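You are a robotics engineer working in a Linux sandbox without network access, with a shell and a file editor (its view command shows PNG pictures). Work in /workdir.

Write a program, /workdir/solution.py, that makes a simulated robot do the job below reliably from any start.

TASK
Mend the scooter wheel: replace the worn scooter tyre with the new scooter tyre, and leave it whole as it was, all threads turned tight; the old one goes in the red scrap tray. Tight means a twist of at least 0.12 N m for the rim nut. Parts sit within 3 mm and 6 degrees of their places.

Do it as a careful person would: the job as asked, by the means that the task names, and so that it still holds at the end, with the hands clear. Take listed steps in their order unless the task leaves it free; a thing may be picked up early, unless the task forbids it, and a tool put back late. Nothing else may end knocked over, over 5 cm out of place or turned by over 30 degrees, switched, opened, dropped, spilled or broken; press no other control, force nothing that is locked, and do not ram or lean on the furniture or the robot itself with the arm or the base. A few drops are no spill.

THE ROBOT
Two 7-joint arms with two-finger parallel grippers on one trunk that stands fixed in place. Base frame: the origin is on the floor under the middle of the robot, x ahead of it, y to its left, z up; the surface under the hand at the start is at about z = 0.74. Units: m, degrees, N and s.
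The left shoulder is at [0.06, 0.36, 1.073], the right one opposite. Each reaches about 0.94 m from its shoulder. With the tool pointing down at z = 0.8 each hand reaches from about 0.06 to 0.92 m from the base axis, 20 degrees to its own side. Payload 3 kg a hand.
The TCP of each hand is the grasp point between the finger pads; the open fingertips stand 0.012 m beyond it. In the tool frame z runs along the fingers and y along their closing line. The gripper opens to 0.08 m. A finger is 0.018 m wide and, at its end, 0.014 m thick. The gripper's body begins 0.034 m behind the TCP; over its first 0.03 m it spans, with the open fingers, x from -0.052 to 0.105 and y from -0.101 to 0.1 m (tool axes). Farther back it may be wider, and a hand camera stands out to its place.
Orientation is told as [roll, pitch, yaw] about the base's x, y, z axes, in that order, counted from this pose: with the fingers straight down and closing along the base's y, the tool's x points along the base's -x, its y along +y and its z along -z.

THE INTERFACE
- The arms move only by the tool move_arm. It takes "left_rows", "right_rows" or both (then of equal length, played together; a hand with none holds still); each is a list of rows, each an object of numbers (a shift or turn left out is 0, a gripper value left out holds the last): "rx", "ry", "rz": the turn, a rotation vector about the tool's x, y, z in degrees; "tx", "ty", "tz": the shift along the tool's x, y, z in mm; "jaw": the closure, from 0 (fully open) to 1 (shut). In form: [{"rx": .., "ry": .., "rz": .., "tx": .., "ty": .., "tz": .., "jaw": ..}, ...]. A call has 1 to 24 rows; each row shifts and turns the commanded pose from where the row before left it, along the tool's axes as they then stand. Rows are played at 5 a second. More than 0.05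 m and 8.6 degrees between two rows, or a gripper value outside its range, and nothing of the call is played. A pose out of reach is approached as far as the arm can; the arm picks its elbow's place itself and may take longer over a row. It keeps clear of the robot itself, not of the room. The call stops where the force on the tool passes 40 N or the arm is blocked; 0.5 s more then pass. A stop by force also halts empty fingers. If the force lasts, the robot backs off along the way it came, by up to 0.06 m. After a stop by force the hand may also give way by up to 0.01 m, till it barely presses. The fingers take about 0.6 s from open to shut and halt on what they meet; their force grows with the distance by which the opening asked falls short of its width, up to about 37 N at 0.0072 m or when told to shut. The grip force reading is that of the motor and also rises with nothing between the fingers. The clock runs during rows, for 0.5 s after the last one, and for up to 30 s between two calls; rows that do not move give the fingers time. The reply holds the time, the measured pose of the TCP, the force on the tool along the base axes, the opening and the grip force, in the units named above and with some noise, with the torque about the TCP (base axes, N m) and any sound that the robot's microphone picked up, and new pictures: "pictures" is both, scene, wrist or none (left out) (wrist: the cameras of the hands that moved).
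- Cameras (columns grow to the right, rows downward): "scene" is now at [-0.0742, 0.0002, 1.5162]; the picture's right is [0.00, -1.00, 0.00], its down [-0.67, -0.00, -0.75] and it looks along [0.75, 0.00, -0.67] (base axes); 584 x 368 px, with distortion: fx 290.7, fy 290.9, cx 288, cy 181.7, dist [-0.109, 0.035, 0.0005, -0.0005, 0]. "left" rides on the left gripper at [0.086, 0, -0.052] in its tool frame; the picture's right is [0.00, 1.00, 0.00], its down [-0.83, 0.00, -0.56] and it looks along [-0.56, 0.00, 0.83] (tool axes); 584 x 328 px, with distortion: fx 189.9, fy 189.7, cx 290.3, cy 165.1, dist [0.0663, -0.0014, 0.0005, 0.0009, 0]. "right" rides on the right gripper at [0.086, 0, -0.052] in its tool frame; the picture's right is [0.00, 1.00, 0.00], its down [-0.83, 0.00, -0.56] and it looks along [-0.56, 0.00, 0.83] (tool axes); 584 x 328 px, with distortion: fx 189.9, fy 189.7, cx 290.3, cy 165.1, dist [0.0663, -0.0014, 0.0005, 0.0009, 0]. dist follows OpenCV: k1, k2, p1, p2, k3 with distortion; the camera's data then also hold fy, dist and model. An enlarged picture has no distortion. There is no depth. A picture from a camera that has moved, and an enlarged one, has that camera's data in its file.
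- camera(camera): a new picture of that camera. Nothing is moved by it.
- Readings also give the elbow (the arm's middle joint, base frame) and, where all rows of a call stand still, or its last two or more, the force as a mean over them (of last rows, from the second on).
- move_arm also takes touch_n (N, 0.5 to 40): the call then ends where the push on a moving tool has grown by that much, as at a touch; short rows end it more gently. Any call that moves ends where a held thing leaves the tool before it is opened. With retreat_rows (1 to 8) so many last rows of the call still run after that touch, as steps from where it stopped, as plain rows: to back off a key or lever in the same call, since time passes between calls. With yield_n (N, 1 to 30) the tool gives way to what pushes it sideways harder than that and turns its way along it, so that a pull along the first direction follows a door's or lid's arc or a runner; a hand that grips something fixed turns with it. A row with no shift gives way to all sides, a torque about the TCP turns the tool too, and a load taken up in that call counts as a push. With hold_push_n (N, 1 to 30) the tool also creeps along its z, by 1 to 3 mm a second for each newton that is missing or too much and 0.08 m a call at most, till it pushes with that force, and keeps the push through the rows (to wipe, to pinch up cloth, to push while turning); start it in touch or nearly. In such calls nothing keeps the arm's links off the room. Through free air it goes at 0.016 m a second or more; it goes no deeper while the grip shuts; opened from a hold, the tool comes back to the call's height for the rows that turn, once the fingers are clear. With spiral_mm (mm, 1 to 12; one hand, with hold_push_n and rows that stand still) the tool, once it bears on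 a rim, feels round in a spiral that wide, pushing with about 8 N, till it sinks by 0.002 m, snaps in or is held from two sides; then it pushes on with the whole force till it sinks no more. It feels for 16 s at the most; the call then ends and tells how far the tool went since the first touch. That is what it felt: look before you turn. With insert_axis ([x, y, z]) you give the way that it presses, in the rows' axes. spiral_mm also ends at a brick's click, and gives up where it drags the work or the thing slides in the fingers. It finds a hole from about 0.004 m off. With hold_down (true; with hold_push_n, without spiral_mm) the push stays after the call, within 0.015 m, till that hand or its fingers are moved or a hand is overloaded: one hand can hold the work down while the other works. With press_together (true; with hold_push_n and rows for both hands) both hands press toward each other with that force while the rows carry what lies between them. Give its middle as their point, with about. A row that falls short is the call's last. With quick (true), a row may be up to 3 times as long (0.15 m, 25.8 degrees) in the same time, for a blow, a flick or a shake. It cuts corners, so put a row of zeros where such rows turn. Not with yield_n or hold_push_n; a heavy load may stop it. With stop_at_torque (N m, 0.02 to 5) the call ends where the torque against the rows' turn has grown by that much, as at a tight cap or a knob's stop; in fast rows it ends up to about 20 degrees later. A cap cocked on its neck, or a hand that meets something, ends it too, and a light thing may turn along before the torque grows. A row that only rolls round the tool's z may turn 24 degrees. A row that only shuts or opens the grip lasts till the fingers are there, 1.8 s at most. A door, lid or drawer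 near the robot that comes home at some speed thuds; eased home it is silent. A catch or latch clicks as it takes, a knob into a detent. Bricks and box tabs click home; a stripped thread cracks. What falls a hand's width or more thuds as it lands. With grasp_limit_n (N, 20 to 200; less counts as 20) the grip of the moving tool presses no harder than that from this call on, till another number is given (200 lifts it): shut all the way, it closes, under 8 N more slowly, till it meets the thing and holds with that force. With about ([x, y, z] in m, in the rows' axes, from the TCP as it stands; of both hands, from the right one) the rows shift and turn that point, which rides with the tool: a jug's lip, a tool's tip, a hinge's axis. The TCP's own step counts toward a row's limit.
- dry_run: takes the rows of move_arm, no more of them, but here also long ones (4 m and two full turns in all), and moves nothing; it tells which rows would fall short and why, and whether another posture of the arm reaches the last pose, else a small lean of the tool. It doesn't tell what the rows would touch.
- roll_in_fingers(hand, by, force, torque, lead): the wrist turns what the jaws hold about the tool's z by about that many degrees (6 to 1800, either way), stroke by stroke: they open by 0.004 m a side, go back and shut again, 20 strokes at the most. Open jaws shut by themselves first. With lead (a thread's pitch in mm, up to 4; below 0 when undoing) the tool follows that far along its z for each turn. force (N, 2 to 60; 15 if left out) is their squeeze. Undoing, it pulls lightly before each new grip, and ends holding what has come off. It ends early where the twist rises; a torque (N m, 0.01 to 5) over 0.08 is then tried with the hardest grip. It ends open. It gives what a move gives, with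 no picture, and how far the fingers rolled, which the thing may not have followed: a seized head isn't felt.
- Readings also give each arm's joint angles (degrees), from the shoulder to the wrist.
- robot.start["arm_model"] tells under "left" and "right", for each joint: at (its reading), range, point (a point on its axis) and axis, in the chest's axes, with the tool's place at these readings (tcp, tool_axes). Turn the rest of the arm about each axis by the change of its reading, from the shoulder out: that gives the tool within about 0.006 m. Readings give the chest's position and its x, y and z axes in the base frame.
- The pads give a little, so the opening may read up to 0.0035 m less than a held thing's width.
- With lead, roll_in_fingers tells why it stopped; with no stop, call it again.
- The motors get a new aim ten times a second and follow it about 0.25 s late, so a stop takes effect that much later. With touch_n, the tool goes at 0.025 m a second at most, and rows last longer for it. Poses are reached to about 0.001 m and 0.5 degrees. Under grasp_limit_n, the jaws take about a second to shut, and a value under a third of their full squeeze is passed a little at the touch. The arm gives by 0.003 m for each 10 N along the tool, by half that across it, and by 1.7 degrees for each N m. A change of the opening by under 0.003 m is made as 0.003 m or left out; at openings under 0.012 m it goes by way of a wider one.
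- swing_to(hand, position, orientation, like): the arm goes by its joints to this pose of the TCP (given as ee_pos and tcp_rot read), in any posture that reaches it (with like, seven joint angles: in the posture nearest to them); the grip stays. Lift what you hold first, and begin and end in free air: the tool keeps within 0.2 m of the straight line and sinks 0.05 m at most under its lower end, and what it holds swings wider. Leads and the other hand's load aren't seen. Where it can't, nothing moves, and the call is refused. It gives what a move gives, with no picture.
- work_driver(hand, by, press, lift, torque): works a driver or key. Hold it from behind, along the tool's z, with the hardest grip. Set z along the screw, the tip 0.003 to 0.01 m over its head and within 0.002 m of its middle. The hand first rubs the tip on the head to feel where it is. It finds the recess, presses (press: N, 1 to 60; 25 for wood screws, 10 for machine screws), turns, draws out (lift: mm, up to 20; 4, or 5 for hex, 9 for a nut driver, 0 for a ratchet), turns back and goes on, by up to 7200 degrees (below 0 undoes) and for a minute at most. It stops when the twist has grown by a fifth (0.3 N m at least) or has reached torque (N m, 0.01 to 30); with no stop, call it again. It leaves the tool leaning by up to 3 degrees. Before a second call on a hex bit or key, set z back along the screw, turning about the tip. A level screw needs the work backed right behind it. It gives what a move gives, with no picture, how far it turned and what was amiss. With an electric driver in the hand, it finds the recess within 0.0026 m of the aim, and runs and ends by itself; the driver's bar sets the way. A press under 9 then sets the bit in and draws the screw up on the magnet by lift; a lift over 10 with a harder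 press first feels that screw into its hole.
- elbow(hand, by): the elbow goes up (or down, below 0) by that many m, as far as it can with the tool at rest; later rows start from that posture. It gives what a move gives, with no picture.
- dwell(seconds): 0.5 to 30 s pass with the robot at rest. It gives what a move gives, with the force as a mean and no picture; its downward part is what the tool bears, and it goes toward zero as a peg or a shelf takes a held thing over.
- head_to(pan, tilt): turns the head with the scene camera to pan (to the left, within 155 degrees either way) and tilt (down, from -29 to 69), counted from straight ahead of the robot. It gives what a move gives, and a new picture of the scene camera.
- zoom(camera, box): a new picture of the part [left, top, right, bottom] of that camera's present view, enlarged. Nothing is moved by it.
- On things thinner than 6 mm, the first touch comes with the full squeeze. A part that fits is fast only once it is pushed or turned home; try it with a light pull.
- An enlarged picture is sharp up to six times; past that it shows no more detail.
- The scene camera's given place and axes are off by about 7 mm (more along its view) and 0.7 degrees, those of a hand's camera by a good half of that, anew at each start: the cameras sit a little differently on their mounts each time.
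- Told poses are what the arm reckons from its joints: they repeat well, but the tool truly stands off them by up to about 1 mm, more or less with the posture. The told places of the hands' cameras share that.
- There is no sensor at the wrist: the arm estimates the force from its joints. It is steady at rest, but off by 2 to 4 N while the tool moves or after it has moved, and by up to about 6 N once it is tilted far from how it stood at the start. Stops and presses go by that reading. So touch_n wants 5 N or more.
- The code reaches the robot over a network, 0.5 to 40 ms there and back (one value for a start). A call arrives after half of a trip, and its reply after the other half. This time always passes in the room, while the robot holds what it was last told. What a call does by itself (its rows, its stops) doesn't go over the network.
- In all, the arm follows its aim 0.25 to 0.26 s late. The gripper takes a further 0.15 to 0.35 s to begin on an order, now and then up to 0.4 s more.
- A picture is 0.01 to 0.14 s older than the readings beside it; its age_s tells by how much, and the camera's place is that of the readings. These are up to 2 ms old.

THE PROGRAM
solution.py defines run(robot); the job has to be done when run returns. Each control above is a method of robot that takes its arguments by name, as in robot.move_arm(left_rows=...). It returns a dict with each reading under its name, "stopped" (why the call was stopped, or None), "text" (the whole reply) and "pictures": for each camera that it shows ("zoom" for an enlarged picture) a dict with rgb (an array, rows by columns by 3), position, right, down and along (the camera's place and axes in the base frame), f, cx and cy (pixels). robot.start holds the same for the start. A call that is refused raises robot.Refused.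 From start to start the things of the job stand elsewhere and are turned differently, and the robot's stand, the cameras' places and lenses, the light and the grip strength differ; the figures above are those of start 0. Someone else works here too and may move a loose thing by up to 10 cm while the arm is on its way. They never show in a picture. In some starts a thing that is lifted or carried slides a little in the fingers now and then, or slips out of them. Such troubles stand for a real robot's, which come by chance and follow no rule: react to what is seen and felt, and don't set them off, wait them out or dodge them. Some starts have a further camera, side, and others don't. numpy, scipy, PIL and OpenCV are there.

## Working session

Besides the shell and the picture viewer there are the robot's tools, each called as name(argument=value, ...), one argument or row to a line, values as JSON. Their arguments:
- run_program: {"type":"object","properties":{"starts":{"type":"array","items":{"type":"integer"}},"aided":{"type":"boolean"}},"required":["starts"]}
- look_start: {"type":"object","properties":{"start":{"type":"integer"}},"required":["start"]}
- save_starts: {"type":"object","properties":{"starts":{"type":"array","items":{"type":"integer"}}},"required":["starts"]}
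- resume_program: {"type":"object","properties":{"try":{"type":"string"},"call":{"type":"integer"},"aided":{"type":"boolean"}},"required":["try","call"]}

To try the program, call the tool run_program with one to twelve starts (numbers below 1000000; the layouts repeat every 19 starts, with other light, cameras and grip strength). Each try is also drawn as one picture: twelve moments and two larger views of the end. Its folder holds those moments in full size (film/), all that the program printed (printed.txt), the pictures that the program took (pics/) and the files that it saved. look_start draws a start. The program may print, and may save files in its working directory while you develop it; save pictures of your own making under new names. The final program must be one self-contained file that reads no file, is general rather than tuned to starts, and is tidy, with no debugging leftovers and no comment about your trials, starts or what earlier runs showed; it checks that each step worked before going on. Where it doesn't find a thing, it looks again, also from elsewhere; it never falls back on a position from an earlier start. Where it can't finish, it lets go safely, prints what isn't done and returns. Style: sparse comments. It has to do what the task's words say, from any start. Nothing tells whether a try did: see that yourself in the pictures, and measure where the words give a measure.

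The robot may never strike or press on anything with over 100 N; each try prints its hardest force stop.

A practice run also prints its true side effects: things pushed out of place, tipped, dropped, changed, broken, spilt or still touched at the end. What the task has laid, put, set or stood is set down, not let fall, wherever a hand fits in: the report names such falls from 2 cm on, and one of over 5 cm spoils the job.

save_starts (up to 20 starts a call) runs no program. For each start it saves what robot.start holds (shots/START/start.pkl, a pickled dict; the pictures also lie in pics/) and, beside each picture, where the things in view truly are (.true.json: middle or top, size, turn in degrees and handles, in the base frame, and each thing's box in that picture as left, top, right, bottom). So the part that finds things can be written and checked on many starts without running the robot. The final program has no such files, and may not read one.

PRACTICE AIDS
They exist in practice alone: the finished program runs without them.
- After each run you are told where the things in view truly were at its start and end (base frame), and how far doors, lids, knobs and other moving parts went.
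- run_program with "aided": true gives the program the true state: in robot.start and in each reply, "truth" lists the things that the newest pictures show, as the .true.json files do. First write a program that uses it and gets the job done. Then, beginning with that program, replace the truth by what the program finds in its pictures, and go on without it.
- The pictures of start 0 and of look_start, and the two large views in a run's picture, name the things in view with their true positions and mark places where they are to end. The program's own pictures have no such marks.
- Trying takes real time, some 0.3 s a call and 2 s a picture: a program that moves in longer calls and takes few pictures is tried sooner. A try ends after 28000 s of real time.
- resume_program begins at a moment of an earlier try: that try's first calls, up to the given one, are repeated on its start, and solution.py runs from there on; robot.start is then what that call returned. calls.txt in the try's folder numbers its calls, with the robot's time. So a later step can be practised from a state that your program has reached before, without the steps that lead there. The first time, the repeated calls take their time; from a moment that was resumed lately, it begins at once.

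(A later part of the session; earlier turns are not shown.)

```bash
cd /workdir && cat src/c_vision.py src/d_bench.py
```

```text
# ---------------------------------------------------------------- pictures

class View:
    """A picture with its camera, and how far each pixel is from an edge of each direction."""
    BINS = 12

    def __init__(self, picture, mount):
        self.rgb = picture['rgb']
        self.size = np.array(self.rgb.shape[1::-1])
        self.focal = np.array([picture['f'], picture.get('fy', picture['f'])])
        self.centre = np.array([picture['cx'], picture['cy']])
        self.lens = np.array(picture.get('dist', np.zeros(5)), float)
        self.told = shift(picture['position'])
        axes = np.column_stack([picture[name] for name in ('right', 'down', 'along')])
        self.told[:3, :3] = Rotation.from_matrix(axes).as_matrix()
        self.pose = self.told @ mount
        self.covered = np.zeros(self.rgb.shape[:2], np.uint8)
        self.image = cv2.GaussianBlur(self.rgb.astype(np.float32), (0, 0), 1.0)
        self.tint = self.image / (self.image.sum(2, keepdims=True) + 20)
        self.find_edges()

    def find_edges(self):
        dx, dy = (cv2.Sobel(self.image, cv2.CV_32F, *order, scale=1 / 8) for order in ((1, 0), (0, 1)))
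        grain = np.percentile(np.hypot(dx, dy), 30)
        self.faint = np.maximum(0.012 * (cv2.GaussianBlur(self.image, (0, 0), 8) + 30), float(min(3.5 * grain, 3)))
        dx, dy = dx / self.faint, dy / self.faint
        channel = (dx ** 2 + dy ** 2).argmax(2)[..., None]
        dx, dy = (np.take_along_axis(d, channel, 2)[..., 0] for d in (dx, dy))
        edge = cv2.Canny(np.int16(100 * dx), np.int16(100 * dy), 100, 180, L2gradient=True) > 0
        direction = np.arctan2(dx, -dy) * self.BINS / np.pi
        self.distance = np.stack([
            cv2.distanceTransform(np.uint8(~edge | (abs(wrap(direction - k, self.BINS)) > 1.2)), cv2.DIST_L2, 3)
            for k in range(self.BINS)]).clip(0, 1000)

    def pixels(self, local):
        flat = local[..., :2] / np.maximum(local[..., 2:], 1e-3)
        if self.lens.any():
            square = np.minimum((flat ** 2).sum(-1, keepdims=True), 4)
            flat = flat * (1 + square * (self.lens[0] + square * self.lens[1]))
        return flat * self.focal + self.centre

    def project(self, points):
        return self.pixels(apply(inv(self.pose), points))

    def inside(self, pixels, border=2):
        return ((pixels >= border) & (pixels < self.size - 1 - border)).all(-1)

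    def sample(self, layer, points):
        column, row = np.moveaxis(np.clip(self.project(points) + 0.5, 0, self.size - 1).astype(int), -1, 0)
        return layer[row, column]

    def cover(self, points):
        cv2.fillConvexPoly(self.covered, cv2.convexHull(self.project(points).astype(np.int32)), 1)

    def trace(self, places, directions, local):
        """Pixels, picture directions and depths of edge samples whose frame is at local in the camera's."""
        points = apply(local, places)
        pixels = self.pixels(points)
        ahead = self.pixels(points + 1e-4 * directions @ np.swapaxes(local[..., :3, :3], -1, -2))
        return pixels, ahead - pixels, points[..., 2]

    def match(self, shape, poses, slack, stride=1):
        """For each pose, how many edge samples the picture bears out, and how many it should."""
        local = inv(self.pose) @ poses
        places, directions, shown = shape.edges(inv(local)[..., :3, 3], stride)
        pixels, along, depth = self.trace(places, directions, local)
        column, row = np.moveaxis(np.clip(pixels + 0.5, 0, self.size - 1).astype(int), -1, 0)
        k = np.round(np.arctan2(along[..., 1], along[..., 0]) * self.BINS / np.pi).astype(int)
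        reach = np.maximum(slack * self.focal[0] / np.maximum(depth, 0.03), 2.2)
        hit, clutter = (np.maximum(1 - (self.distance[(k + turn) % self.BINS, row, column] / reach) ** 2, 0)
                        for turn in (0, self.BINS // 2))
        inside = self.inside(pixels)
        seen = shown & inside & (self.covered[row, column] == 0)
        return (seen * hit * (1 - 0.3 * clutter)).sum(-1), seen.sum(-1) + 0.5 * (shown & ~inside).sum(-1)

    def snap(self, shape, pose, slack):
        """Pairs edge samples with the picture's edges near them: (places, pixels, normals)."""
        local = inv(self.pose) @ pose
        places, directions, shown = shape.edges(inv(local)[:3, 3])
        pixels, along, depth = self.trace(places, directions, local)
        normals = unit(along[:, ::-1] * [-1, 1])
        reach = np.clip(slack * self.focal[0] / np.median(depth), 2.0, 12.0)
        offsets = np.arange(-reach - 1, reach + 1.1, 0.25)
        comb = (pixels[:, None] + offsets[:, None] * normals[:, None]).astype(np.float32)
        profile = cv2.remap(self.image, comb, None, cv2.INTER_CUBIC, borderMode=cv2.BORDER_REPLICATE)
        column, row = np.clip(pixels + 0.5, 0, self.size - 1).astype(int).T
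        slope = (abs(profile[:, 6:] - profile[:, :-6]) / self.faint[row, column, None]).max(2) / 1.5
        inner, offsets = slope[:, 1:-1], offsets[4:-4]
        peak = (inner >= slope[:, :-2]) & (inner >= slope[:, 2:]) & (inner > 1)
        choice = (peak * np.sqrt(inner) * np.exp(-(offsets / reach) ** 2)).argmax(1)
        good = shown & peak.any(1) & self.inside(pixels, 4) & (self.covered[row, column] == 0)
        return places[good], (pixels + offsets[choice, None] * normals)[good], normals[good]

    def misses(self, pairs, local):
        places, pixels, normals = pairs
        return ((self.pixels(apply(local, places)) - pixels) * normals).sum(1)


class Camera:
    """The head's or a hand's camera; mount is how it truly sits against what is told."""

    def __init__(self, link, name, arm=None):
        self.link, self.name, self.arm, self.mount = link, name, arm, np.eye(4)
        self.frame = self.whole()
        self.fixing = inv(arm.pose) @ self.frame.told if arm else None

    def whole(self):
        self.frame = View(self.link.call('camera', camera=self.name)['pictures'][self.name], self.mount)
        return self.frame

    def look(self, centre, radius):
        """An enlarged view of a ball, with the fingers marked."""
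        if self.arm:
            self.frame.pose = self.arm.pose @ self.fixing @ self.mount
        axes = self.frame.pose[:3, :2].T
        pixels = self.frame.project(centre + radius * np.vstack([axes, -axes]))
        low = np.clip(pixels.min(0), 0, self.frame.size - 40)
        box = np.r_[low, np.clip(pixels.max(0), low + 40, self.frame.size)].astype(int).tolist()
        view = View(self.link.call('zoom', camera=self.name, box=box)['pictures']['zoom'], self.mount)
        for side in (-1, 1) if self.arm else ():
            sections = finger_sections(self.arm.width, side)
            for pair in zip(sections, sections[1:]):
                view.cover(apply(self.arm.pose, np.vstack(pair)))
        return view


def score(shape, views, poses, slack=0.0007, stride=1):
    poses = np.reshape(poses, (-1, 4, 4))
    sums = [sum(np.array(view.match(shape, batch, slack, stride)) for view in views)
            for batch in np.array_split(poses, len(poses) // 1000 + 1)]
    hits, expected = np.concatenate(sums, 1)
    return hits / np.maximum(expected, 0.3 * len(views) * len(shape.places) / stride)


def polish(shape, views, frame, offset, spread):
    """Moves the frame, within its spread, till the edges of the shape at frame @ offset lie on the pictures'."""
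    change = np.zeros(6)
    for slack in (0.0012, 0.0006):
        pairs = [view.snap(shape, frame @ nudge(change * spread) @ offset, slack) for view in views]

        def misses(x):
            pose = frame @ nudge(x * spread) @ offset
            return np.concatenate([view.misses(p, inv(view.pose) @ pose) for view, p in zip(views, pairs)] + [x])

        change = least_squares(misses, change, loss='cauchy', max_nfev=20).x
    return frame @ nudge(change * spread)


def search(shape, views, frames, spread, offset=np.eye(4), keep=24):
    """The best (score, pose) of the shape at frame @ offset, for frames near the given ones."""
    random, spread = np.random.default_rng(0), np.array(spread, float)
    frames, scale = np.reshape(frames, (-1, 4, 4)), 1.0
    for _ in range(7):
        if len(frames) <= keep:
            copies = np.repeat(frames, 30 * keep // len(frames), 0)
            frames = np.concatenate([frames, copies @ nudge(random.normal(size=(len(copies), 6)) * spread * scale)])
            scale *= 0.65
        slack = max(0.0015 * scale * spread[:3].max(), 0.0007)
        scores = score(shape, views, frames @ offset, slack, 3 if len(frames) > 5000 else 1)
        frames = frames[np.argsort(-scores)[:keep]]
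    pose = polish(shape, views, frames[0], offset, spread) @ offset
    return score(shape, views, pose)[0], pose


def calibrate(views, frame, offset, spread, mount_spread):
    """Fits a camera's mount, and the frame within its spread, to views of the trim at frame @ offset."""
    scale, change = np.r_[mount_spread, spread], np.zeros(12)
    poses = [search(TRIM, [view], frame, (7, 7, 4, 0, 0, 0), offset)[1] for view in views]
    for slack in (0.001, 0.001, 0.0006):
        pairs = [view.snap(TRIM, pose, slack) for view, pose in zip(views, poses)]

        def misses(x):
            mount, pose = nudge((x * scale)[:6]), frame @ nudge((x * scale)[6:]) @ offset
            return np.concatenate([v.misses(p, inv(v.told @ mount) @ pose) for v, p in zip(views, pairs)] + [2 * x])

        change = least_squares(misses, change, loss='soft_l1').x
        mount, moved = nudge((change * scale)[:6]), frame @ nudge((change * scale)[6:])
        poses = [moved @ offset] * len(views)
        for view in views:
            view.pose = view.told @ mount
    return score(TRIM, views, poses[0])[0], mount, moved


# ---------------------------------------------------------------- parts and bench

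LEANS = (0, -20, 20, -35, 35, -50, 50)
LYING = 95


class Grip:
    """A way to hold a part: the tool's pose in the part's frame, good every step degrees round the part's axis."""

    def __init__(self, height, opening, widths, step=15, lean=0, aside=0.0, then=np.eye(4), risk=0.0):
        self.tool = shift([aside, 0, height]) @ DOWN @ spin(Y * lean) @ then
        self.opening, self.widths, self.step, self.lean, self.risk = opening, widths, step, lean, risk
        self.squeeze = 0.0 if opening > widths[1] else 0.08

    def holds(self, width):
        return self.widths[0] < width < self.widths[1]


class Thing:
    def __init__(self, shape, pose):
        self.shape, self.pose, self.lost = shape, pose, False

    @property
    def centre(self):
        return (self.pose @ self.shape.middle)[:3, 3]

    def gap(self, points):
        return self.shape.gap(apply(inv(self.pose), points))

    def beside(self, points):
        """Level distance from the thing's outline."""
        level = abs(apply(inv(upright(self.pose @ self.shape.middle)), points)[:, :2])
        if self.shape.square:
            return norm(lack(self.shape.radius, level), axis=1)
        return norm(level, axis=1) - self.shape.radius


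class Part(Thing):
    """A part of the wheel: its seat is that high over the table, and it is guided for entry above the seat."""
    pull, rests, under_grips, skew_grips = 15, [(0,)], [], []

    def __init__(self, name, pose):
        super().__init__(self.shape, pose)
        self.name, self.home, self.spot, self.fallen = name, Seat(Thing(self.shape, pose), 0), None, False

    @property
    def stands(self):
        return not self.lost and tilt(self.pose) < 3 and abs(self.pose[2, 3] - TABLE) < 0.003


class Trim(Part):
    shape, seat, entry, pull = TRIM, 0.090, 0.016, 35
    grips = [Grip(0.0425, 0.052, (0.030, 0.036))]
    odd_grips = [Grip(0.0455 if lean else 0.0425, 0.052, (0.029, 0.036), lean=lean) for lean in LEANS]
    under_grips = [Grip(0.0115, 0.034, (0.017, 0.024), lean=180)]

    @staticmethod
    def coloured(red, green, blue):
        return abs(red - blue) < 0.07


class Rim(Part):
    shape, seat, entry = RIM, 0.068, 0.034
    grips = [Grip(0.0305, 0.042, (0.027, 0.032), step=90)]
    odd_grips = [Grip(0.0335 if lean else 0.0305, 0.044, (0.026, 0.032), lean=lean) for lean in LEANS]
    under_grips = [Grip(-0.002, 0.048, (0.055, 0.068), lean=180)]

    @staticmethod
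    def coloured(red, green, blue):
        return blue - red > 0.09


class Nut(Part):
    shape, seat, entry, pull = NUT, 0.092, 0.008, 11
    tight, pitch = 0.0843, 0.00125
    grips = [Grip(0.0245, 0.0225, (0.013, 0.017), step=60)]
    head_grips = [Grip(0.0245, 0.024, (0.012, 0.018), aside=aside) for aside in (-0.004, 0, 0.004)]
    side_grips = [Grip(0.011 + 0.006 * np.sign(90 - lean), 0.026, (0.012, 0.021), 15, lean, aside, then)
                  for lean in (15, 30, 40, 50, 60, 70, 80, 90, 105, 120, 135, 150, 165, 180)
                  for aside in (0, 0.0085) if not aside or 20 < lean < 160 for then in turns(180)]
    odd_grips = head_grips + side_grips
    skew_grips = [Grip(0.011, 0.006 + abs(turn[:2, 0]) @ (0.019, 0.022), (0.012, 0.03), 360, 90, 0,
                       turn @ spin(Y * lean) @ shift([slide / 1000, 0, -0.007]), risk=(slide / 9) ** 4)
                  for turn in turns(15) for lean in (-45, -25, 0, 25) for slide in (-11, -7, -3, 3, 7, 11)]
    righting = [grip.tool for grip in side_grips if 50 <= grip.lean <= 65 + 5 * np.sign(grip.tool[2, 0])]
    rests = [(0, 12, 24), (LYING,), (70, 120), (180,)]

    @staticmethod
    def coloured(red, green, blue):
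        return green - blue > 0.14


class Tyre(Part):
    shape, seat, entry, pull = TYRE, 0.030, 0.024, 25
    grips = [Grip(0.0515, 0.066, (0.070, 0.078), step=3, lean=lean) for lean in (20, 26, 32, 36)]
    odd_grips = [Grip(0.0515, 0.06, (0.069, 0.078), lean=lean) for lean in (-20, 0, 20, 32)]
    coloured = staticmethod(Trim.coloured)


class Seat:
    """Where a part belongs: that high over a thing's foot, and within slack of its axis."""

    def __init__(self, base, height, slack=0.003):
        self.base, self.height, self.slack = base, height, slack

    @property
    def pose(self):
        return raised(self.base.pose, self.height)

    def holds(self, part):
        off = inv(self.pose) @ part.pose
        return norm(off[:2, 3]) < self.slack and off[2, 3] < 0.0025 and tilt(off) < 4 and not part.fallen


class Bench:
    """The table and what stands on it."""

    def __init__(self, wheel, tray, view):
        self.tray, self.parts, self.blocked, self.kept_clear = Thing(TRAY, tray), [], [], []
        self.set_wheel(wheel)
        self.map_table(view)

    def set_wheel(self, wheel):
        self.wheel, self.hub = wheel, Thing(HUB, wheel)
        self.studs = [Thing(STUD, wheel @ shift(np.r_[place, 0] / 1000)) for place in STUDS]
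        card = Thing(CARD, shift(wheel[:3, 3] + [0.52, 0.03, 0]))
        self.fixtures = [Thing(PLATE, wheel), self.hub, card, self.tray] + self.studs

    def map_table(self, view):
        """Finds the top's outline from its colour: cells on it, and how far each is in from the edge."""
        cells = patch(self.wheel[:3, 3], 0.8, 0.01, [TABLE])
        size = round(len(cells) ** 0.5)
        tint = view.sample(view.tint, cells)
        usual = np.median(tint[abs(norm(cells - self.wheel[:3, 3], axis=1) - 0.15) < 0.02], axis=0)
        bare = (norm(tint - usual, axis=1) < 0.05) & view.inside(view.project(cells))
        bare = cv2.morphologyEx(np.uint8(bare).reshape(size, size), cv2.MORPH_OPEN, np.ones((3, 3)))
        _, labels, facts, _ = cv2.connectedComponentsWithStats(bare)
        largest = np.uint8(labels == 1 + facts[1:, cv2.CC_STAT_AREA].argmax())
        top = cv2.fillConvexPoly(np.zeros_like(bare), cv2.convexHull(cv2.findNonZero(largest)), 1)
        inset = 0.01 * cv2.distanceTransform(top, cv2.DIST_L2, 5).ravel() - 0.03
        self.cells, self.inset = cells[inset > 0], inset[inset > 0]

    def things(self, without=None):
        return [thing for thing in self.fixtures + self.parts if thing is not without and not thing.lost]

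    def gap(self, points, without=None):
        """Distance from the table and the things on it; beyond 0.04 it may be overstated."""
        flat = points.reshape(-1, 3)
        gap = flat[:, 2] - TABLE
        for thing in self.things(without):
            bound = 0.04 + np.hypot(thing.shape.radius * (1.42 if thing.shape.square else 1), thing.shape.height / 2)
            x, y, _ = thing.centre
            near = np.flatnonzero((abs(flat[:, 0] - x) < bound) & (abs(flat[:, 1] - y) < bound))
            gap[near] = np.minimum(gap[near], thing.gap(flat[near]))
        return gap.reshape(points.shape[:-1])

    def headroom(self):
        """How far a part whose place is not known may stand up from what is known."""
        return max((1.2 * part.shape.radius for part in self.parts if part.lost), default=0)

    def in_sight(self, points, eyes, without=None):
        sight = unit(eyes - points)
        return self.gap(points + np.geomspace(0.014, 0.2, 28)[:, None, None] * sight, without).min(0) > 0

    def room(self, part, places):
        """Level distance from the part, set at these places, to the wheel, the other things and their spots."""
        others = [other for other in self.parts if other is not part]
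        others += [Thing(other.shape, other.spot) for other in others if other.spot is not None]
        others += [Thing(TYRE, self.wheel)] + self.fixtures + self.blocked + self.kept_clear
        return np.min([other.beside(places) for other in others], axis=0) - part.shape.radius

    def spots(self, part, arm, worker, count):
        """Free places where the arm could leave a part for the worker, best first, and their drawbacks."""
        room, inset = self.room(part, self.cells), self.inset - part.shape.radius
        leaving, taking = (hand.spare(shift(self.cells + 0.03 * Z) @ DOWN) for hand in (arm, worker))
        distance = norm(self.cells - self.wheel[:3, 3], axis=1)
        cost = (distance + 3 * lack(distance, 0.22) + 4 * lack(self.inset, 0.12) + 6 * lack(room, 0.035)
                + 3 * lack(np.minimum(leaving, taking), 0.07))
        cost[(room < max(0.012, 0.035 - part.shape.radius)) | (inset < 0.004) | (taking < 0.012)] = np.inf
        chosen, costs = [], []
        while len(chosen) < count and np.isfinite(cost.min()):
            chosen.append(cost.argmin())
            costs.append(cost.min())
            cost[norm(self.cells - self.cells[chosen[-1]], axis=1) < 0.06] = np.inf
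        return shift(self.cells[chosen]), np.array(costs)

    def borne(self, part, points):
        """Those of the points where the middle of a fallen part could be."""
        gap = self.gap(points, part)
        return points[(gap > 0.003) & (gap < max(part.shape.height / 2 + 0.007, 0.6 * part.shape.radius))]

    def threaded(self, part):
        """Places for the middle of a part that has come down over a free stud or over the axle."""
        taken = [self.stud_of(other) for other in self.things(part)]
        pegs = [stud for stud in self.studs if stud not in taken] if part.shape is NUT else [self.hub]
        heights = part.seat + part.shape.height / 2 + np.arange(-0.009, 0.02, 0.003)
        return np.vstack([peg.pose[:3, 3] + np.outer(heights, Z) for peg in pegs])

    def admits(self, part, pose):
        """Whether the part could be at that pose: not sunk into anything, and not just one of its kind."""
        centre = Thing(part.shape, pose).centre
        twin = any(other.shape is part.shape and norm(other.centre - centre) < other.shape.height / 2
                   for other in self.things(part))
        return not twin and np.percentile(self.gap(apply(pose, part.shape.skin), part), 25) > -0.01

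    def parked(self, part):
        return part.stands and self.room(part, part.centre[None])[0] > 0.008

    def stud_of(self, part):
        """The stud that a nut sits on, if any."""
        if part.shape is NUT and tilt(part.pose) < 10 and part.pose[2, 3] < TABLE + Nut.seat + 0.003:
            return next((stud for stud in self.studs if apart(stud.pose, part.pose, 2) < 0.004), None)
        return None
```

```bash
cd /workdir && cat src/e_motion.py src/g_job.py
```

```text
# ---------------------------------------------------------------- moving and seeking

class Mover:
    """Brings one hand at a time to the bench, clear of what stands there."""

    def __init__(self, arms, bench):
        self.arms, self.bench = arms, bench

    def costs(self, arm, tools, opening, part=None, hold=None):
        """How awkward each tool pose is to come to, infinite where it can't be done; part lies at hold in it."""
        aloft = raised(tools, lack(tools[:, 2, 3:], TABLE + 0.17))
        spare = arm.spare(np.array([tools, backed(tools, HOVER), aloft])).min(0)
        twist, lean = abs(arm.twist(tools)), 180 - tilt(tools)
        cost = 15 * lack(spare, 0.03) + 0.3 * (twist / 150) ** 4 + (lean / 60) ** 2 + askew(tools, arm.pose) / 1500
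        for tool in arm.shunned:
            cost += 4 * ((askew(tools, tool) < 25) & (apart(tools, tool) < 0.08))
        cost[(spare < 0.004) | (twist > 152 - lean / 4) | (lean > 63)] = np.inf
        live = np.flatnonzero(np.isfinite(cost))
        hand = hand_points(opening)
        for back, rise in ((0, 0), (0.01, 0), (0.025, 0), (HOVER, 0), (HOVER, 0.035)):
            gap = self.bench.gap(apply(raised(backed(tools[live], back), rise), hand), part)
            if hold is not None and not rise:
                gap = np.minimum(gap, part.shape.gap(apply(backed(inv(hold), back), hand)))
            cost[live] += np.where(gap.min(1) < -0.001, np.inf, 0.02 * (lack(gap / 0.007, 1) ** 2).sum(1))
            live = live[np.isfinite(cost[live])]
            if not len(live):
                break
        return cost

    def visit(self, arm, goal, opening=None):
        for other in self.arms:
            if other is not arm and not other.part:
                self.rest(other)
        self.travel(arm, goal, opening)

    def travel(self, arm, goal, opening=None):
        """Goes up, across at the lowest clear height, and down."""
        start, body = arm.pose, hand_points(arm.width)
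        if opening:
            body = np.vstack([body, hand_points(opening)])
        if arm.part:
            body = np.vstack([body, apply(arm.hold, arm.part.shape.skin)])
        for level in np.arange(TABLE + (0.09 if apart(start, goal, 2) > 0.04 else 0.04), 1.1, 0.01):
            first, second = (raised(pose, lack(pose[2, 3], level)) for pose in (start, goal))
            across = raised(arm.way(first, second, 0.012), -self.bench.headroom())
            if self.bench.gap(apply(across, body), arm.part).min() > 0.012:
                break
        legs = [arm.way(a, b, step) for a, b, step in
                ((start, first, 0.015), (first, second, 0.025 if arm.part else 0.04), (second, goal, 0.015))
                if a is first or apart(a, b) > 0]
        rows = [row for leg in legs for row in rows_along(leg)]
        if opening:
            rows[0]['jaw'] = closure(opening)
        if tilt(goal) > 140 or arm.reaches(np.concatenate(legs)):
            arm.play(rows)
        if apart(arm.pose, goal) > 0.006 or askew(arm.pose, goal) > 4:
            arm.shunned.append(goal)
            if goal is not arm.rest:
                self.rest(arm)
            raise Mishap(f'the {arm.name} hand cannot get to {goal[:3, 3].round(3)} that way')

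    def rest(self, arm):
        if apart(arm.pose, arm.rest) > 0.02:
            self.travel(arm, arm.rest)
            if abs(arm.reading('joint angles') - arm.posture).max() > 30:
                with contextlib.suppress(Mishap):
                    arm.link.call('swing_to', hand=arm.name, position=arm.rest[:3, 3].tolist(),
                                  orientation=[0, 0, 0], like=arm.posture.tolist())

    def vantages(self, arm, target, distance):
        """Tool poses whose camera sees the target, the directions of sight, and their costs."""
        angle, far, yaw = grid([0, 15, 30, 45, 60], [1, 1.3, 1.7], np.arange(0, 360, 20)).T
        ray = far[:, None] * distance * np.c_[np.sin(np.radians(angle)), 0 * angle, -np.cos(np.radians(angle))]
        tools = shift(target) @ spin(yaw[:, None] * Z) @ DOWN @ shift(ray - arm.camera.fixing[:3, 3])
        eyes = (tools @ arm.camera.fixing)[:, :3, 3]
        hidden = sum(~self.bench.in_sight(target + aside, eyes) for aside in corners(0.014, 0, 6))
        cost = self.costs(arm, tools, 0.08) + far + abs(angle - 30) / 40 + 1.2 * hidden
        cramped = self.bench.gap(apply(raised(tools, -self.bench.headroom()), hand_points(0.08))).min(1) < 0.02
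        cost[cramped | (tools[:, 2, 3] < target[2] + 0.35 * distance)] = np.inf
        return tools, unit(eyes - target), cost

    def views(self, target, radius, distance, count=1):
        """Views of a ball from that many sides, by the hand that sees it best."""
        options = {arm: self.vantages(arm, target, distance) for arm in self.arms}
        arm = min(self.arms, key=lambda arm: np.sort(options[arm][2])[:30].clip(0, 9).mean()
                  + 0.4 * (apart(arm.pose, arm.rest) < 0.02))
        tools, sights, cost = options[arm]
        views = []
        while len(views) < count and np.isfinite(cost.min()):
            best = cost.argmin()
            self.visit(arm, tools[best], 0.08)
            views.append(arm.camera.look(target, radius))
            difference = norm(sights - sights[best], axis=1)
            cost += np.where(difference < 0.15, np.inf, 4 * lack(difference, 0.7))
        return views


class Seeker:
    """Looks for a part that fell or was moved."""

    def __init__(self, mover, bench):
        self.mover, self.bench = mover, bench

    def guesses(self, shape, places):
        """Poses for the middle of a part at the places, turned every way that keeps it out of the table."""
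        flat = combine(turns(15, shape.period or 1), spin(np.outer([0, 180], Y)))
        leans = spin(np.outer(range(30, 180, 30) if shape is NUT else range(18, 180, 18), Y))
        turned = np.concatenate([flat, combine(turns(24), leans, turns(30, 60 if shape is NUT else 1))])
        if shape is TYRE:
            turned = turned[tilt(turned) < 80]
        lowest = places[:, 2:] + apply(turned @ inv(shape.middle), shape.skin)[..., 2].min(1)
        return combine(shift(places), turned)[lowest.ravel() >= min(TABLE - 0.008, lowest.max())]

    def tinted(self, part, view, points):
        """Whether the view has the part's colour round each point."""
        blur = max(1.0, 0.35 * part.shape.radius * view.focal[0] / norm(points.mean(0) - view.pose[:3, 3]))
        share = np.float32(part.coloured(*cv2.split(view.tint)) & (view.covered == 0))
        share = view.sample(cv2.GaussianBlur(share, (0, 0), blur), points)
        return view.inside(view.project(points)) & (share > (0.06 if part.shape is NUT else 0.3))

    def places(self, part, views, points):
        """Those of the points, and of its places on the wheel, where the views may be showing the part."""
        points = self.bench.borne(part, points[np.any([self.tinted(part, view, points) for view in views], axis=0)])
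        points = np.vstack([self.bench.threaded(part), np.random.default_rng(0).permutation(points)[:20000]])
        votes = sum(self.tinted(part, view, points)
                    & (part.shape is not NUT or self.bench.in_sight(points, view.pose[:3, 3])) for view in views)
        return points[votes >= max(votes.max(), 1)][:2500]

    def hunt(self, part, views, centre, radius):
        """The best (score, pose) for the part near the centre, however it lies."""
        shape, to_foot = part.shape, inv(part.shape.middle)
        for view, twin in itertools.product(views, self.bench.things(part)):
            if twin.shape is shape is NUT:
                view.cover(twin.centre + 1.15 * (apply(twin.pose, NUT.skin) - twin.centre))
        step = 0.003 if shape is NUT else 0.009
        places = views and self.places(part, views, patch(centre, radius, step, TABLE + np.arange(0.008, 0.14, step)))
        if not len(places):
            return 0.0, None
        spread = np.array((500 * step,) * 3 + (8, 8, 20 if shape.period else 0))
        standing = combine(shift(places * (X + Y) + TABLE * Z), turns(30, shape.period or 1))
        fits = [search(shape, views, self.guesses(shape, places), spread, to_foot),
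                search(shape, views, standing, spread * (1, 1, 0, 0, 0, 1))]
        for side in [np.eye(4)] if shape is TYRE else [np.eye(4), shape.flip]:
            fits.append(search(shape, views, fits[0][1] @ side @ shape.middle, 1.5 * spread, to_foot))
        return max((fit for fit in fits if self.bench.admits(part, fit[1])), key=itemgetter(0), default=(0.0, None))

    def examine(self, part, pose):
        """Views a likely find from two sides, and once more where that leaves doubt."""
        size = part.shape.radius
        for _ in range(2):
            centre = Thing(part.shape, pose).centre
            found, pose = self.hunt(part, self.mover.views(centre, size + 0.03, 0.125 + 1.2 * size, 2), centre, 0.045)
            if not 0.45 < found < 0.66:
                break
        if found < 0.55:
            return False
        if tilt(pose) < 5 or self.bench.stud_of(Thing(part.shape, pose)):
            pose = upright(pose)
            if abs(pose[2, 3] - TABLE) < 0.0025:
                pose[2, 3] = TABLE
        part.pose, part.lost = pose, False
        print(f'{part.name}: found at {part.centre.round(3)}, tilted by {tilt(pose):.0f} degrees')
        return True

    def sweep(self, part, distance):
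        """Searches outward from where the part was last, till all the table has been seen."""
        size, last, bench = part.shape.radius, part.centre, self.bench
        cells = bench.cells[bench.cells[:, 0] < bench.wheel[0, 3] + 0.17][::3]
        unseen = bench.borne(part, np.vstack([cells + Z * height for height in np.arange(0.012, 0.14, 0.012)]))
        for _ in range(30):
            if not len(unseen):
                break
            target = unseen[norm((unseen - last) * (1, 1, 0.2), axis=1).argmin()]
            unseen = unseen[norm(unseen - target, axis=1) > 0.03]
            for view in self.mover.views(target, 0.11 + size, distance + 1.3 * size):
                found, pose = self.hunt(part, [view], target, 0.18)
                if found > 0.4 and self.examine(part, pose):
                    return True
                border = size * view.focal[0] / norm(target - view.pose[:3, 3])
                shown = view.inside(view.project(unseen), border) & (view.sample(view.covered, unseen) == 0)
                near = abs(unseen - target).max(1) < 0.17
                unseen = unseen[~(shown & near & bench.in_sight(unseen, view.pose[:3, 3]))]
        return False

    def find(self, part):
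        part.lost = True
        if not any(self.sweep(part, distance) for distance in (0.2, 0.16)):
            raise Failed(f'the {part.name} is nowhere to be seen')


# ---------------------------------------------------------------- the job

class Job:
    def __init__(self, robot):
        self.link = Link(robot)
        self.arms = [Arm(self.link, name) for name in ('left', 'right')]
        self.head = Camera(self.link, 'scene')
        self.bench = self.handler = None
        self.trim = self.rim = self.worn = self.new = None
        self.nuts = []

    def steps(self):
        return [('find the wheel, the new tyre and the tray', self.survey),
                ('take off the wheel trim', lambda: self.handler.attempt(self.trim)),
                ('take off the rim nuts', self.take_off_nuts),
                ('take off the outer rim half', lambda: self.handler.attempt(self.rim)),
                ('put the worn tyre in the scrap tray', self.scrap_tyre),
                ('fit the new tyre', lambda: self.handler.bring(self.new, self.worn.home)),
                ('fit the outer rim half', lambda: self.handler.bring(self.rim, self.rim.home)),
                ('fit and tighten the rim nuts', self.fit_nuts),
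                ('press on the wheel trim', lambda: self.handler.bring(self.trim, self.trim.home))]

    def overviews(self):
        """Views of the table: from the head as it stands, turned, and then from each hand."""
        middle = np.array([0.75, 0, TABLE])
        yield self.head.look(middle, 0.42)
        for pan in (25, -25, 0):
            self.link.call('head_to', pan=pan, tilt=42)
            self.head.whole()
            yield self.head.look(middle + Y * pan / 70, 0.3)
        for arm, aside in itertools.product(self.arms, (0.4, 0.1)):
            arm.move(shift([0.6, aside * arm.side, 1.08]) @ DOWN)
            view = arm.camera.look(middle + Y * aside * arm.side, 0.28)
            arm.move(arm.rest)
            yield view

    def spot(self, name, shape, places):
        """The upright pose, near one of the places, at which the shape is seen."""
        frames = combine(shift(places), turns(6, shape.period or 1))
        for view in self.overviews():
            found, pose = search(shape, [view], frames, (5, 5, 0, 0, 0, 3 if shape.period else 0))
            if found > 0.56:
                return pose
        raise Failed(f'the {name} is nowhere to be seen')

    def calibrate_hand(self, arm, wheel, yaws, spread):
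        """Views the trim with the wrist turned several ways, to learn how the camera sits and where the wheel is."""
        seat, views = shift(Z * Trim.seat), []
        for yaw, height, back in [(0, 0.25, 0.04)] + [(yaw, 0.165, 0) for yaw in yaws]:
            outward = (wheel[:3, 3] - arm.shoulder) * (X + Y)
            place = wheel[:3, 3] + Z * height - unit(outward) * (back + lack(0.77, norm(outward)))
            arm.move(shift(place) @ spin(Z * (heading(outward) + yaw * arm.side)) @ DOWN)
            views.append(arm.camera.look(wheel[:3, 3] + 0.11 * Z, 0.07 + back / 2))
            if back and spread:
                frames = shift(patch(wheel[:3, 3], 0.04, 0.004, [TABLE]))
                wheel = search(TRIM, views, frames, (3, 3, 0, 0, 0, 0), seat)[1] @ inv(seat)
        found, mount, wheel = calibrate(views, wheel, seat, (spread, spread, 0, 0, 0, 0), (4, 4, 5, 0.4, 0.4, 0.4))
        if found < 0.5:
            raise Failed(f'the {arm.name} camera does not show the wheel clearly')
        arm.camera.mount = mount
        return wheel

    def survey(self):
        for arm in self.arms:
            arm.move(arm.rest)
            arm.posture = arm.reading('joint angles')
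        places = grid(np.arange(0.5, 1.0, 0.008), np.arange(-0.7, 0.7, 0.008), [TABLE])
        wheel = raised(self.spot('wheel', TRIM, places + Z * Trim.seat), -Trim.seat)
        worker, helper = sorted(self.arms, key=lambda arm: norm(wheel[:3, 3] - arm.shoulder))
        wheel = self.calibrate_hand(worker, wheel, (50, -60, -170), 10)
        worker.move(worker.rest)
        self.calibrate_hand(helper, wheel, (0,), 0)
        helper.move(helper.rest)
        self.head.mount = calibrate([self.head.look(wheel[:3, 3] + 0.08 * Z, 0.13)], wheel, shift(Z * Trim.seat),
                                    np.zeros(6), (7, 7, 10, 0.7, 0.7, 0.7))[1]
        places = places[norm(places - wheel[:3, 3], axis=1) > 0.19]
        self.bench = Bench(wheel, self.spot('scrap tray', TRAY, places), self.head.whole())
        self.new = Tyre('new tyre', self.spot('new tyre', TYRE, places))
        self.worn = Tyre('worn tyre', raised(wheel, Tyre.seat))
        self.rim = Rim('outer rim half', raised(wheel, Rim.seat))
        self.trim = Trim('wheel trim', raised(wheel, Trim.seat))
        self.bench.parts += [self.new, self.worn, self.rim, self.trim]
        for part in (self.rim, self.trim):
            part.spot = next(iter(self.bench.spots(part, worker, worker, 1)[0]), None)
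        self.handler = Handler(self.arms, worker, self.head, self.bench)

    def find_nuts(self):
        wheel, seat = self.bench.wheel, shift(Z * Nut.tight)
        for distance in (0.16, 0.2, 0.25):
            views = self.handler.mover.views(wheel[:3, 3] + 0.1 * Z, 0.06, distance, 2)
            frames = wheel @ spin(np.outer(range(-45, 45, 2), Z))
            found, pose = search(NUT_SET, views, frames, (0.7, 0.7, 0.7, 0, 0, 2), seat) if views else (0, None)
            if found > 0.4:
                self.bench.set_wheel(shift(wheel[:3, 3]) @ spin(Z * heading(pose[:3, 0])))
                self.rim.pose = self.rim.home.base.pose = raised(self.bench.wheel, Rim.seat)
                return [Nut(f'rim nut {k}', stud.pose @ seat) for k, stud in enumerate(self.bench.studs, 1)]
        raise Failed('the rim nuts are not seen')

    def take_off_nuts(self):
        self.nuts = self.find_nuts()
        self.bench.parts += self.nuts
        for nut in self.nuts:
            self.handler.attempt(nut)

    def scrap_tyre(self):
        self.handler.bring(self.worn, Seat(self.bench.tray, 0.004, slack=0.025))
        for part in (self.rim, *self.nuts, self.trim):
            self.handler.attempt(part)

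    def fit_nuts(self):
        """Crosswise, and then once more round to see that none has eased."""
        for bring in (self.handler.attempt, self.handler.bring):
            for nut, stud in zip(self.nuts, self.bench.studs):
                bring(nut, Seat(stud, Nut.seat))

    def stand_clear(self):
        if not self.handler:
            for arm in self.arms:
                arm.move(arm.rest)
            return
        arm = self.handler.holder()
        if arm:
            with contextlib.suppress(Mishap):
                self.handler.place(arm, None)
        if arm and arm.part:
            self.handler.lay_down(arm)
        self.handler.back_off()
        for arm in self.arms:
            self.handler.mover.rest(arm)


def run(robot):
    job = Job(robot)
    steps = job.steps()
    try:
        while steps:
            name, step = steps[0]
            step()
            print(f'done: {name}')
            steps.pop(0)
    except (Failed, Mishap) as trouble:
        print(f'stopped: {trouble}')
        print('not done: ' + '; '.join(name for name, _ in steps))
    with contextlib.suppress(Mishap):
        job.stand_clear()
```

```bash
cd /workdir && cat src/f_handling.py; cat dev/s.sh; cat dev/build.sh
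```

```text
# ---------------------------------------------------------------- handling

AWKWARD = 11
STROKE = 240
LEAD = Nut.pitch * STROKE / 360
LOW, HIGH = TABLE + 0.1108, TABLE + 0.1165  # the tool at a tight nut, fingertips clear of the boss, and at a loose one
ON_STUD = (0.7, 0.7, 1.5, 0, 0)
FEELERS = nudge(np.array([[x, y, 0, 0, 0, turn] for x, y, turn in [
    (0, 0, 0), (1.3, 0, 0), (0, 1.3, 0), (-1.3, 0, 0), (0, -1.3, 0), (0, 0, 3), (0, 0, -3),
    (2, 2, 0), (-2, 2, 0), (-2, -2, 0), (2, -2, 0)]]))


def roll(degrees, **shifts):
    return [{'rz': 24.0 if degrees > 0 else -24.0, **shifts}] * (abs(degrees) // 24)


class Handler:
    """Picks parts up and puts them where they belong; the worker is the hand that does the fine work."""

    def __init__(self, arms, worker, head, bench):
        self.arms, self.worker, self.head, self.bench = arms, worker, head, bench
        self.mover = Mover(arms, bench)
        self.seeker = Seeker(self.mover, bench)

    def holder(self):
        return next((arm for arm in self.arms if arm.part), None)

    def bring(self, part, seat=None):
        """Brings a part to its seat, or with none to a free spot, whatever happens on the way."""
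        for _ in range(14):
            try:
                if not self.holder():
                    if part.lost:
                        self.seeker.find(part)
                    if seat.holds(part) if seat else self.bench.parked(part):
                        if seat and part.shape is NUT:
                            self.tighten(part, seat.base)
                        return
                    self.pick(part, seat)
                self.place(self.holder(), seat)
            except Mishap as mishap:
                print(f'{part.name}: {mishap}')
                part.lost = not self.holder()
                self.back_off()
        raise Failed(f'the {part.name} could not be brought to its place')

    def attempt(self, part, seat=None):
        """Like bring, but a part that is in no one's way may wait till it is needed."""
        try:
            self.bring(part, seat)
        except Failed as failure:
            covers_wheel = part.shape is not NUT and not part.lost and part.centre[2] > TABLE + 0.06
            if covers_wheel or self.holder():
                raise
            part.lost = part.lost or part.shape is NUT
            print(f'{failure}; going on for now')

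    def make_room(self, part):
        """Parks the small parts that stand close to this one farther off."""
        zone = Thing(RIM if part.shape is NUT else TYRE, shift(part.centre))
        close = [other for other in self.bench.parts if other is not part and other.shape is not TYRE
                 and other.stands and zone.beside(other.centre[None])[0] < other.shape.radius]
        if close and not self.bench.kept_clear:
            self.bench.kept_clear = [zone]
            for other in close:
                self.attempt(other)
            self.bench.kept_clear = []
            self.seeker.find(part)

    def back_off(self):
        for arm in self.arms:
            if arm.grip and not arm.part:
                with contextlib.suppress(Mishap):
                    self.let_go(arm)

    def let_go(self, arm):
        arm.part = None
        arm.jaws(arm.grip.opening)
        arm.withdraw()
        arm.grip = None

    # planning

    def destinations(self, arm, part, grip, seat):
        """Sets of poses to leave the part in, with their costs: its seat, upright on the table, lying, on its head."""
        if seat and grip in part.grips and (arm is self.worker or part.shape is TYRE):
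            poses = combine(seat.pose, turns(grip.step))
            yield poses, 0.6 * (askew(poses, seat.pose) > 1) * (part.shape in (RIM, TRIM))
        spots, drawbacks = self.bench.spots(part, arm, self.worker, 6 if grip in part.grips else 10)
        for leans in part.rests if len(spots) else ():
            attitudes = spin(np.outer(leans, -Y))
            attitudes[:, 2, 3] = -apply(attitudes, part.shape.skin)[..., 2].min(1)
            poses = combine(spots, turns(15), attitudes)
            cost = 3 + 2 * np.repeat(drawbacks, len(poses) // len(spots)) + tilt(poses) / 25
            if LYING in leans:
                righting = self.mover.costs(self.worker, combine(poses, Nut.righting), 0.026, part)
                cost += np.minimum(righting.reshape(len(poses), -1).min(1), 8)
            yield poses, cost

    def outlet(self, arm, part, grip, hold, seat):
        for poses, drawback in self.destinations(arm, part, grip, seat):
            cost = self.mover.costs(arm, poses @ inv(hold), grip.opening, part, hold) + drawback
            if np.isfinite(cost.min()):
                return cost.min(), poses[cost.argmin()]
        return np.inf, None

    def receiver(self, giver, part):
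        """The cost, hand and grip for taking a part over from the giver and standing it on the table."""
        taker = next(arm for arm in self.arms if arm is not giver)
        return min(((self.outlet(taker, part, grip, inv(grip.tool), None)[0], taker, grip)
                    for grip in part.odd_grips if abs(grip.lean) < 40), key=itemgetter(0))

    def picks(self, part, grips, rolls):
        level = spin(Z * (heading(part.pose[2, :2]) if tilt(part.pose) >= 10 else 0))
        for arm, grip in itertools.product(self.arms, grips):
            tools = combine(level, turns(grip.step), grip.tool, spin(np.outer(rolls, X)))
            cost = self.mover.costs(arm, part.pose @ tools, grip.opening, part, inv(grip.tool))
            if np.isfinite(cost.min()):
                yield cost.min() + grip.risk + 0.5 * (arm is not self.worker), arm, grip, tools[cost.argmin()]

    def choose(self, part, seat, at_a_pinch):
        """The cost, the hand, the grip and the tool's pose in the part's frame that suit picking and placing."""
        odd, options = part.odd_grips + part.under_grips, [(np.inf,)]
        tiers = [(part.grips if tilt(part.pose) < 10 else [], [0]), (odd, [0])]
        if at_a_pinch:
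            tiers += [(part.skew_grips, [-10, 0, 10]), (odd, [-12, 12])]
        for grips, rolls in tiers:
            for cost, arm, grip, tool in sorted(self.picks(part, grips, rolls), key=itemgetter(0))[:20]:
                if grip in part.under_grips:
                    cost += 3 + self.receiver(arm, part)[0]
                else:
                    cost += self.outlet(arm, part, grip, inv(grip.tool), seat)[0]
                options.append((cost, arm, grip, tool))
            best = min(options, key=itemgetter(0))
            if best[0] < AWKWARD:
                break
        return best

    # looking

    def confirm(self, arm, part, spread):
        """Corrects the pose of a part from close by; gives how far off it was."""
        shape, frame = part.shape, shift(part.centre)
        view = arm.camera.look(part.centre, shape.radius + 0.016)
        span = shape.period // 2 if tilt(part.pose) < 10 else 0
        frames = frame @ spin(np.outer(range(-span, span + 1, 15), Z))
        turn = 6 if shape.period or tilt(part.pose) > 10 else 0
        found, pose = search(shape, [view], frames, (*spread, turn), inv(frame) @ part.pose)
        if found < 0.42:
            if not self.bench.in_sight(part.centre, view.pose[None, :3, 3], part):
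                return 0.0
            raise Mishap('it is not seen where it should be')
        alike = combine(pose, turns(shape.period or 360))
        off, part.pose = apart(pose, part.pose), alike[askew(alike, part.pose).argmin()]
        stud = self.bench.stud_of(part)
        if stud:
            sight = part.centre - view.pose[:3, 3]
            onto_stud = sight * ((stud.pose - pose)[:2, 3] @ sight[:2]) / norm(sight[:2]) ** 2
            part.pose = shift(onto_stud) @ upright(part.pose)
        return off

    def check_hold(self, arm):
        """Sees how the part sits in the fingers; gives how far that has changed."""
        part = arm.part
        view = arm.camera.look(part.centre, min(part.shape.radius + 0.014, 0.075))
        fits, usual = [], arm.grip in part.grips
        rolls = [np.eye(4)] if usual else turns(15, part.shape.period or 1)
        for turn, swing in itertools.product(rolls, (0, 8)):
            found, pose = search(part.shape, [view], arm.pose, (2, 0.4, 2, 0, swing, 0), arm.hold @ turn)
            fits.append((found - 0.1 * bool(swing), pose @ inv(turn)))
        found, pose = max(fits, key=itemgetter(0))
        if found < (0.4 if usual else 0.52):
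            return 0.0
        change = norm(apply(pose, part.shape.skin) - apply(part.pose, part.shape.skin), axis=1).max()
        arm.hold, part.pose = inv(arm.pose) @ pose, pose
        return change

    def check_tray(self):
        tray = self.bench.tray
        view = self.head.look(tray.centre, 0.22)
        frames = combine(shift(patch(tray.centre, 0.11, 0.01, [TABLE])), turns(6, 90))
        found, pose = search(TRAY, [view], frames, (6, 6, 0, 0, 0, 3))
        if found < 0.4:
            return 0.0
        off, tray.pose = apart(pose, tray.pose), pose
        return off

    # picking

    def reach_in(self, arm, goal):
        arm.move(backed(goal, 0.026), 0.01)
        arm.move(backed(goal, 0.015), 0.005)
        for _ in range(2):
            arm.move(goal, 0.004, touch_n=7)
            if apart(arm.pose, goal) < 0.004:
                return
        arm.shunned.append(goal)
        raise Mishap('the fingers met something on their way to it')

    def grasp(self, arm, part, tool):
        if not arm.grip.holds(arm.jaws(arm.grip.squeeze)):
            raise Mishap(f'the jaws stopped at {arm.width:.4f} m, which is not its width')
        arm.part, arm.hold = part, inv(tool)

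    def take(self, part, arm, grip, tool, spread=(3, 3, 0, 0, 0)):
        for _ in range(3):
            self.mover.visit(arm, backed(part.pose @ tool, HOVER), grip.opening)
            if self.confirm(arm, part, spread) < 0.003:
                break
        arm.grip = grip
        self.reach_in(arm, part.pose @ tool)
        self.grasp(arm, part, tool if grip in part.grips else grip.tool)

    def pick(self, part, seat):
        stud = self.bench.stud_of(part)
        if stud:
            self.undo(part, stud)
        else:
            cost, *choice = self.choose(part, seat, at_a_pinch=False)
            if cost > AWKWARD:
                self.make_room(part)
                cost, *choice = self.choose(part, seat, at_a_pinch=True)
            if not choice:
                raise Failed(f'the {part.name} lies where no hand can take it')
            self.take(part, *choice)
        arm = self.holder()
        rise = part.entry + 0.004 if apart(part.pose, self.bench.wheel, 2) < 0.05 else 0.01
        if arm.move(raised(arm.pose, rise) if arm.grip in part.grips else backed(arm.pose, 0.03), 0.003,
                    touch_n=part.pull):
            arm.part = None
            raise Mishap('it does not come free')
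        if arm.grip in part.under_grips:
            self.hand_over(arm, part)

    def hand_over(self, giver, part):
        """Turns a part over by passing it to the other hand."""
        _, taker, grip = self.receiver(giver, part)
        giving, taking = (shift([0.66, 0, 1.03]) @ DOWN @ spin(X * 90 * arm.side) for arm in (giver, taker))
        self.mover.visit(giver, giving)
        tools = combine(turns(5), grip.tool)
        tool = tools[askew(part.pose @ tools, taking).argmin()]
        self.mover.visit(taker, backed(part.pose @ tool, 0.12))
        self.take(part, taker, grip, tool, (2, 2, 2, 0, 0))
        self.let_go(giver)
        giver.move(backed(giver.pose, 0.08))

    # placing

    def place(self, arm, seat):
        part = arm.part
        for _ in range(3):
            goal = self.outlet(arm, part, arm.grip, arm.hold, seat)[1]
            if goal is None:
                self.lay_down(arm)
                raise Mishap('it cannot be stood up the way it is held')
            seated = bool(seat) and apart(goal, seat.pose) < 0.001
            self.mover.visit(arm, raised(goal @ inv(arm.hold), 0.014 + seated * part.entry))
            moved = self.check_tray() if seated and seat.base is self.bench.tray else 0
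            if self.check_hold(arm) < 0.004 and moved < 0.007:
                break
        if seated:
            self.insert(arm, goal)
        else:
            self.set_down(arm, goal)
        self.let_go(arm)
        part.pose, part.spot, part.fallen = goal, None, False
        if tilt(goal) > 10:
            part.lost = True
        else:
            self.confirm(arm, part, (1.5, 1.5, 1.5, 1, 1) if seated else (3, 3, 0, 0, 0))

    def set_down(self, arm, goal):
        tool = goal @ inv(arm.hold)
        arm.move(raised(tool, 0.006), 0.004)
        for force, leeway in ((6, 0.003), (8, 0.006)):
            arm.move(raised(tool, -0.003), 0.0015, touch_n=force)
            if arm.above(tool) < leeway:
                return
        self.bench.blocked.append(Thing(NUT, upright(goal)))
        raise Mishap('something lies on its spot')

    def lay_down(self, arm):
        """Lowers the part by feel, however it is held."""
        spot = next(iter(self.bench.spots(arm.part, arm, self.worker, 1)[0]), arm.pose)
        over = shift([*spot[:2, 3], TABLE + 0.2])
        self.mover.visit(arm, over @ spin(Z * arm.mid_yaw(over)) @ DOWN)
        arm.move(raised(arm.pose, -0.2), 0.003, touch_n=7)
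        self.let_go(arm)

    def insert(self, arm, goal):
        """Lowers the part onto its seat, feeling round where it catches."""
        finish = self.clip_on if arm.part.shape is TRIM else self.push_home
        height = arm.part.entry + 0.004
        for feeler in FEELERS:
            tool = goal @ feeler @ inv(arm.hold)
            arm.move(raised(tool, height), 0.004)
            arm.move(raised(tool, -0.003), 0.002, touch_n=7)
            if finish(arm, tool):
                return
            height = arm.above(tool) + 0.003
        raise Mishap('it does not go onto its seat')

    def push_home(self, arm, tool):
        if 0.001 < arm.above(tool) < 0.005:
            arm.move(raised(tool, -0.0056), 0.0012, touch_n=12)
        return arm.above(tool) < 0.0022

    def clip_on(self, arm, tool):
        """Presses harder, a millimetre at a time, till the clip is heard to take; then eases off."""
        height, pressed = arm.above(tool), 0
        while height < 0.009 and 'snap' not in arm.link.sound and arm.reading('force')[2] < 32 and pressed < 28:
            arm.play([{'tz': 1.0}])
            pressed += 1
        arm.move(backed(arm.pose, pressed / 1000 + arm.above(tool) - height), 0.004)
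        return 'snap' in arm.link.sound

    # nuts

    def engage(self, nut, stud, twist):
        """Brings the open jaws round a nut's flats, with the wrist near that twist; gives the tool's height."""
        arm, grip = self.worker, Nut.grips[0]

        def tool():
            tools = combine(upright(nut.pose), turns(grip.step), DOWN)
            tools[:, :3, 3] = *stud.pose[:2, 3], np.interp(nut.pose[2, 3] - TABLE, (Nut.tight, Nut.seat), (LOW, HIGH))
            return tools[abs(arm.twist(tools) - twist).argmin()]

        self.mover.visit(arm, backed(tool(), HOVER), grip.opening)
        self.confirm(arm, nut, ON_STUD)
        arm.grip = grip
        self.reach_in(arm, tool())
        return tool()[2, 3]

    def undo(self, nut, stud):
        arm, strokes = self.worker, int(np.clip((TABLE + Nut.seat - nut.pose[2, 3]) / LEAD + 2, 2, 10))
        height = self.engage(nut, stud, -STROKE / 2)
        for stroke in range(strokes):
            rise = {'tz': -1000 * float(np.clip(HIGH - height - stroke * LEAD, 0, LEAD))}
            arm.play([{'jaw': 1}, *roll(-STROKE), {}, {'jaw': closure(arm.grip.opening)}, rise, *roll(STROKE)],
                     grasp_limit_n=25)
        self.grasp(arm, nut, arm.grip.tool)
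        arm.play(roll(-STROKE // 2, tz=-0.8))

    def tighten(self, nut, stud):
        arm = self.worker
        height = self.engage(nut, stud, STROKE / 2)
        for stroke in range(min(int((nut.pose[2, 3] - TABLE - Nut.tight) / LEAD - 0.5), 8)):
            sink = {'tz': 1000 * float(np.clip(height - LOW - stroke * LEAD, 0, LEAD))}
            arm.play([{'jaw': 1}, sink, *roll(STROKE), {}, {'jaw': closure(arm.grip.opening)}, *roll(-STROKE)],
                     grasp_limit_n=25)
        stalled = any(self.turn_to_stop(arm) for _ in range(9))
        nut.pose = raised(stud.pose, Nut.tight)
        self.let_go(arm)
        self.confirm(arm, nut, ON_STUD)
        if not stalled or nut.pose[2, 3] > TABLE + Nut.tight + 0.002:
            raise Mishap('it is not tight on the rim')

    def turn_to_stop(self, arm):
        """One slow stroke; True once the nut stands fast, so that its corners pry the jaws apart."""
        least = arm.jaws(0, 30)
        if least < arm.grip.widths[0]:
            raise Mishap('it is not between the jaws')
        for _ in range(STROKE // 12):
            arm.play([{'rz': 12.0}])
            least = min(least, arm.width)
            if arm.width > least + 0.0005:
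                return True
        sag = float(lack(arm.pose[2, 3], LOW - 0.0005))
        arm.play([{'jaw': closure(arm.grip.opening)}, {'tz': -1000 * sag}, *roll(-STROKE)])
        return False
#!/bin/bash
# s.sh RUN_start PATTERN BEFORE AFTER [occurrence]
f=runs/$1/log.txt; n=$(grep -n -- "$2" $f | sed -n "${5:-1}p" | cut -d: -f1); sed -n "$((n>$3?n-$3:1)),$((n+$4))p" $f | sed 's/^ *//; s/[d)]*: the force on the tool changed by as much as was asked; the comm[a-z]*/ touch/; s/  */ /g; s/rim nut /n/' | cut -c1-170; echo
#!/bin/bash
# build.sh            -> clean solution;  build.sh dev [extra files] -> with logging
cd /workdir; cat src/*.py > solution.py
if [ "$1" = dev ]; then shift; cat dev/devwrap.py "$@" dev/logwrap.py >> solution.py; fi
python3 -c "import ast;ast.parse(open('/workdir/solution.py').read())" && wc -l solution.py
```

```bash
cd /workdir && for s in 127 138; do grep -n "passed\|force passed\|blocked" runs/022_start$s/log.txt | cut -c1-200; done; grep -c . runs/022_start127/log.txt; grep -h -o "stopped.*" runs/022_start127/printed.txt | head; grep -n "N" runs/022_start127/printed.txt | head -5 | cut -c1-200;  grep -n " N" runs/022_start138/printed.txt | head -5 | cut -c1-200
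```

```text
127:       [608] call 283 reach_in  ): the force on the tool passed its limit at 47 N (the readings are [0.6722, -0.2766, 0.7827] [1.0, 2.6, 3.5]
153:       [785] call 342 let_go  : the force on the tool passed its limit at 46 N (the readings are  [0.7375, -0.0686, 0.8182] [-0.3, 1.5, 0.1]
154:new tyre: stopped in row 1 (left hand): the force on the tool passed its limit at 46 N (the readings are from after the stop); the commanded pose is now the measured one
428
```

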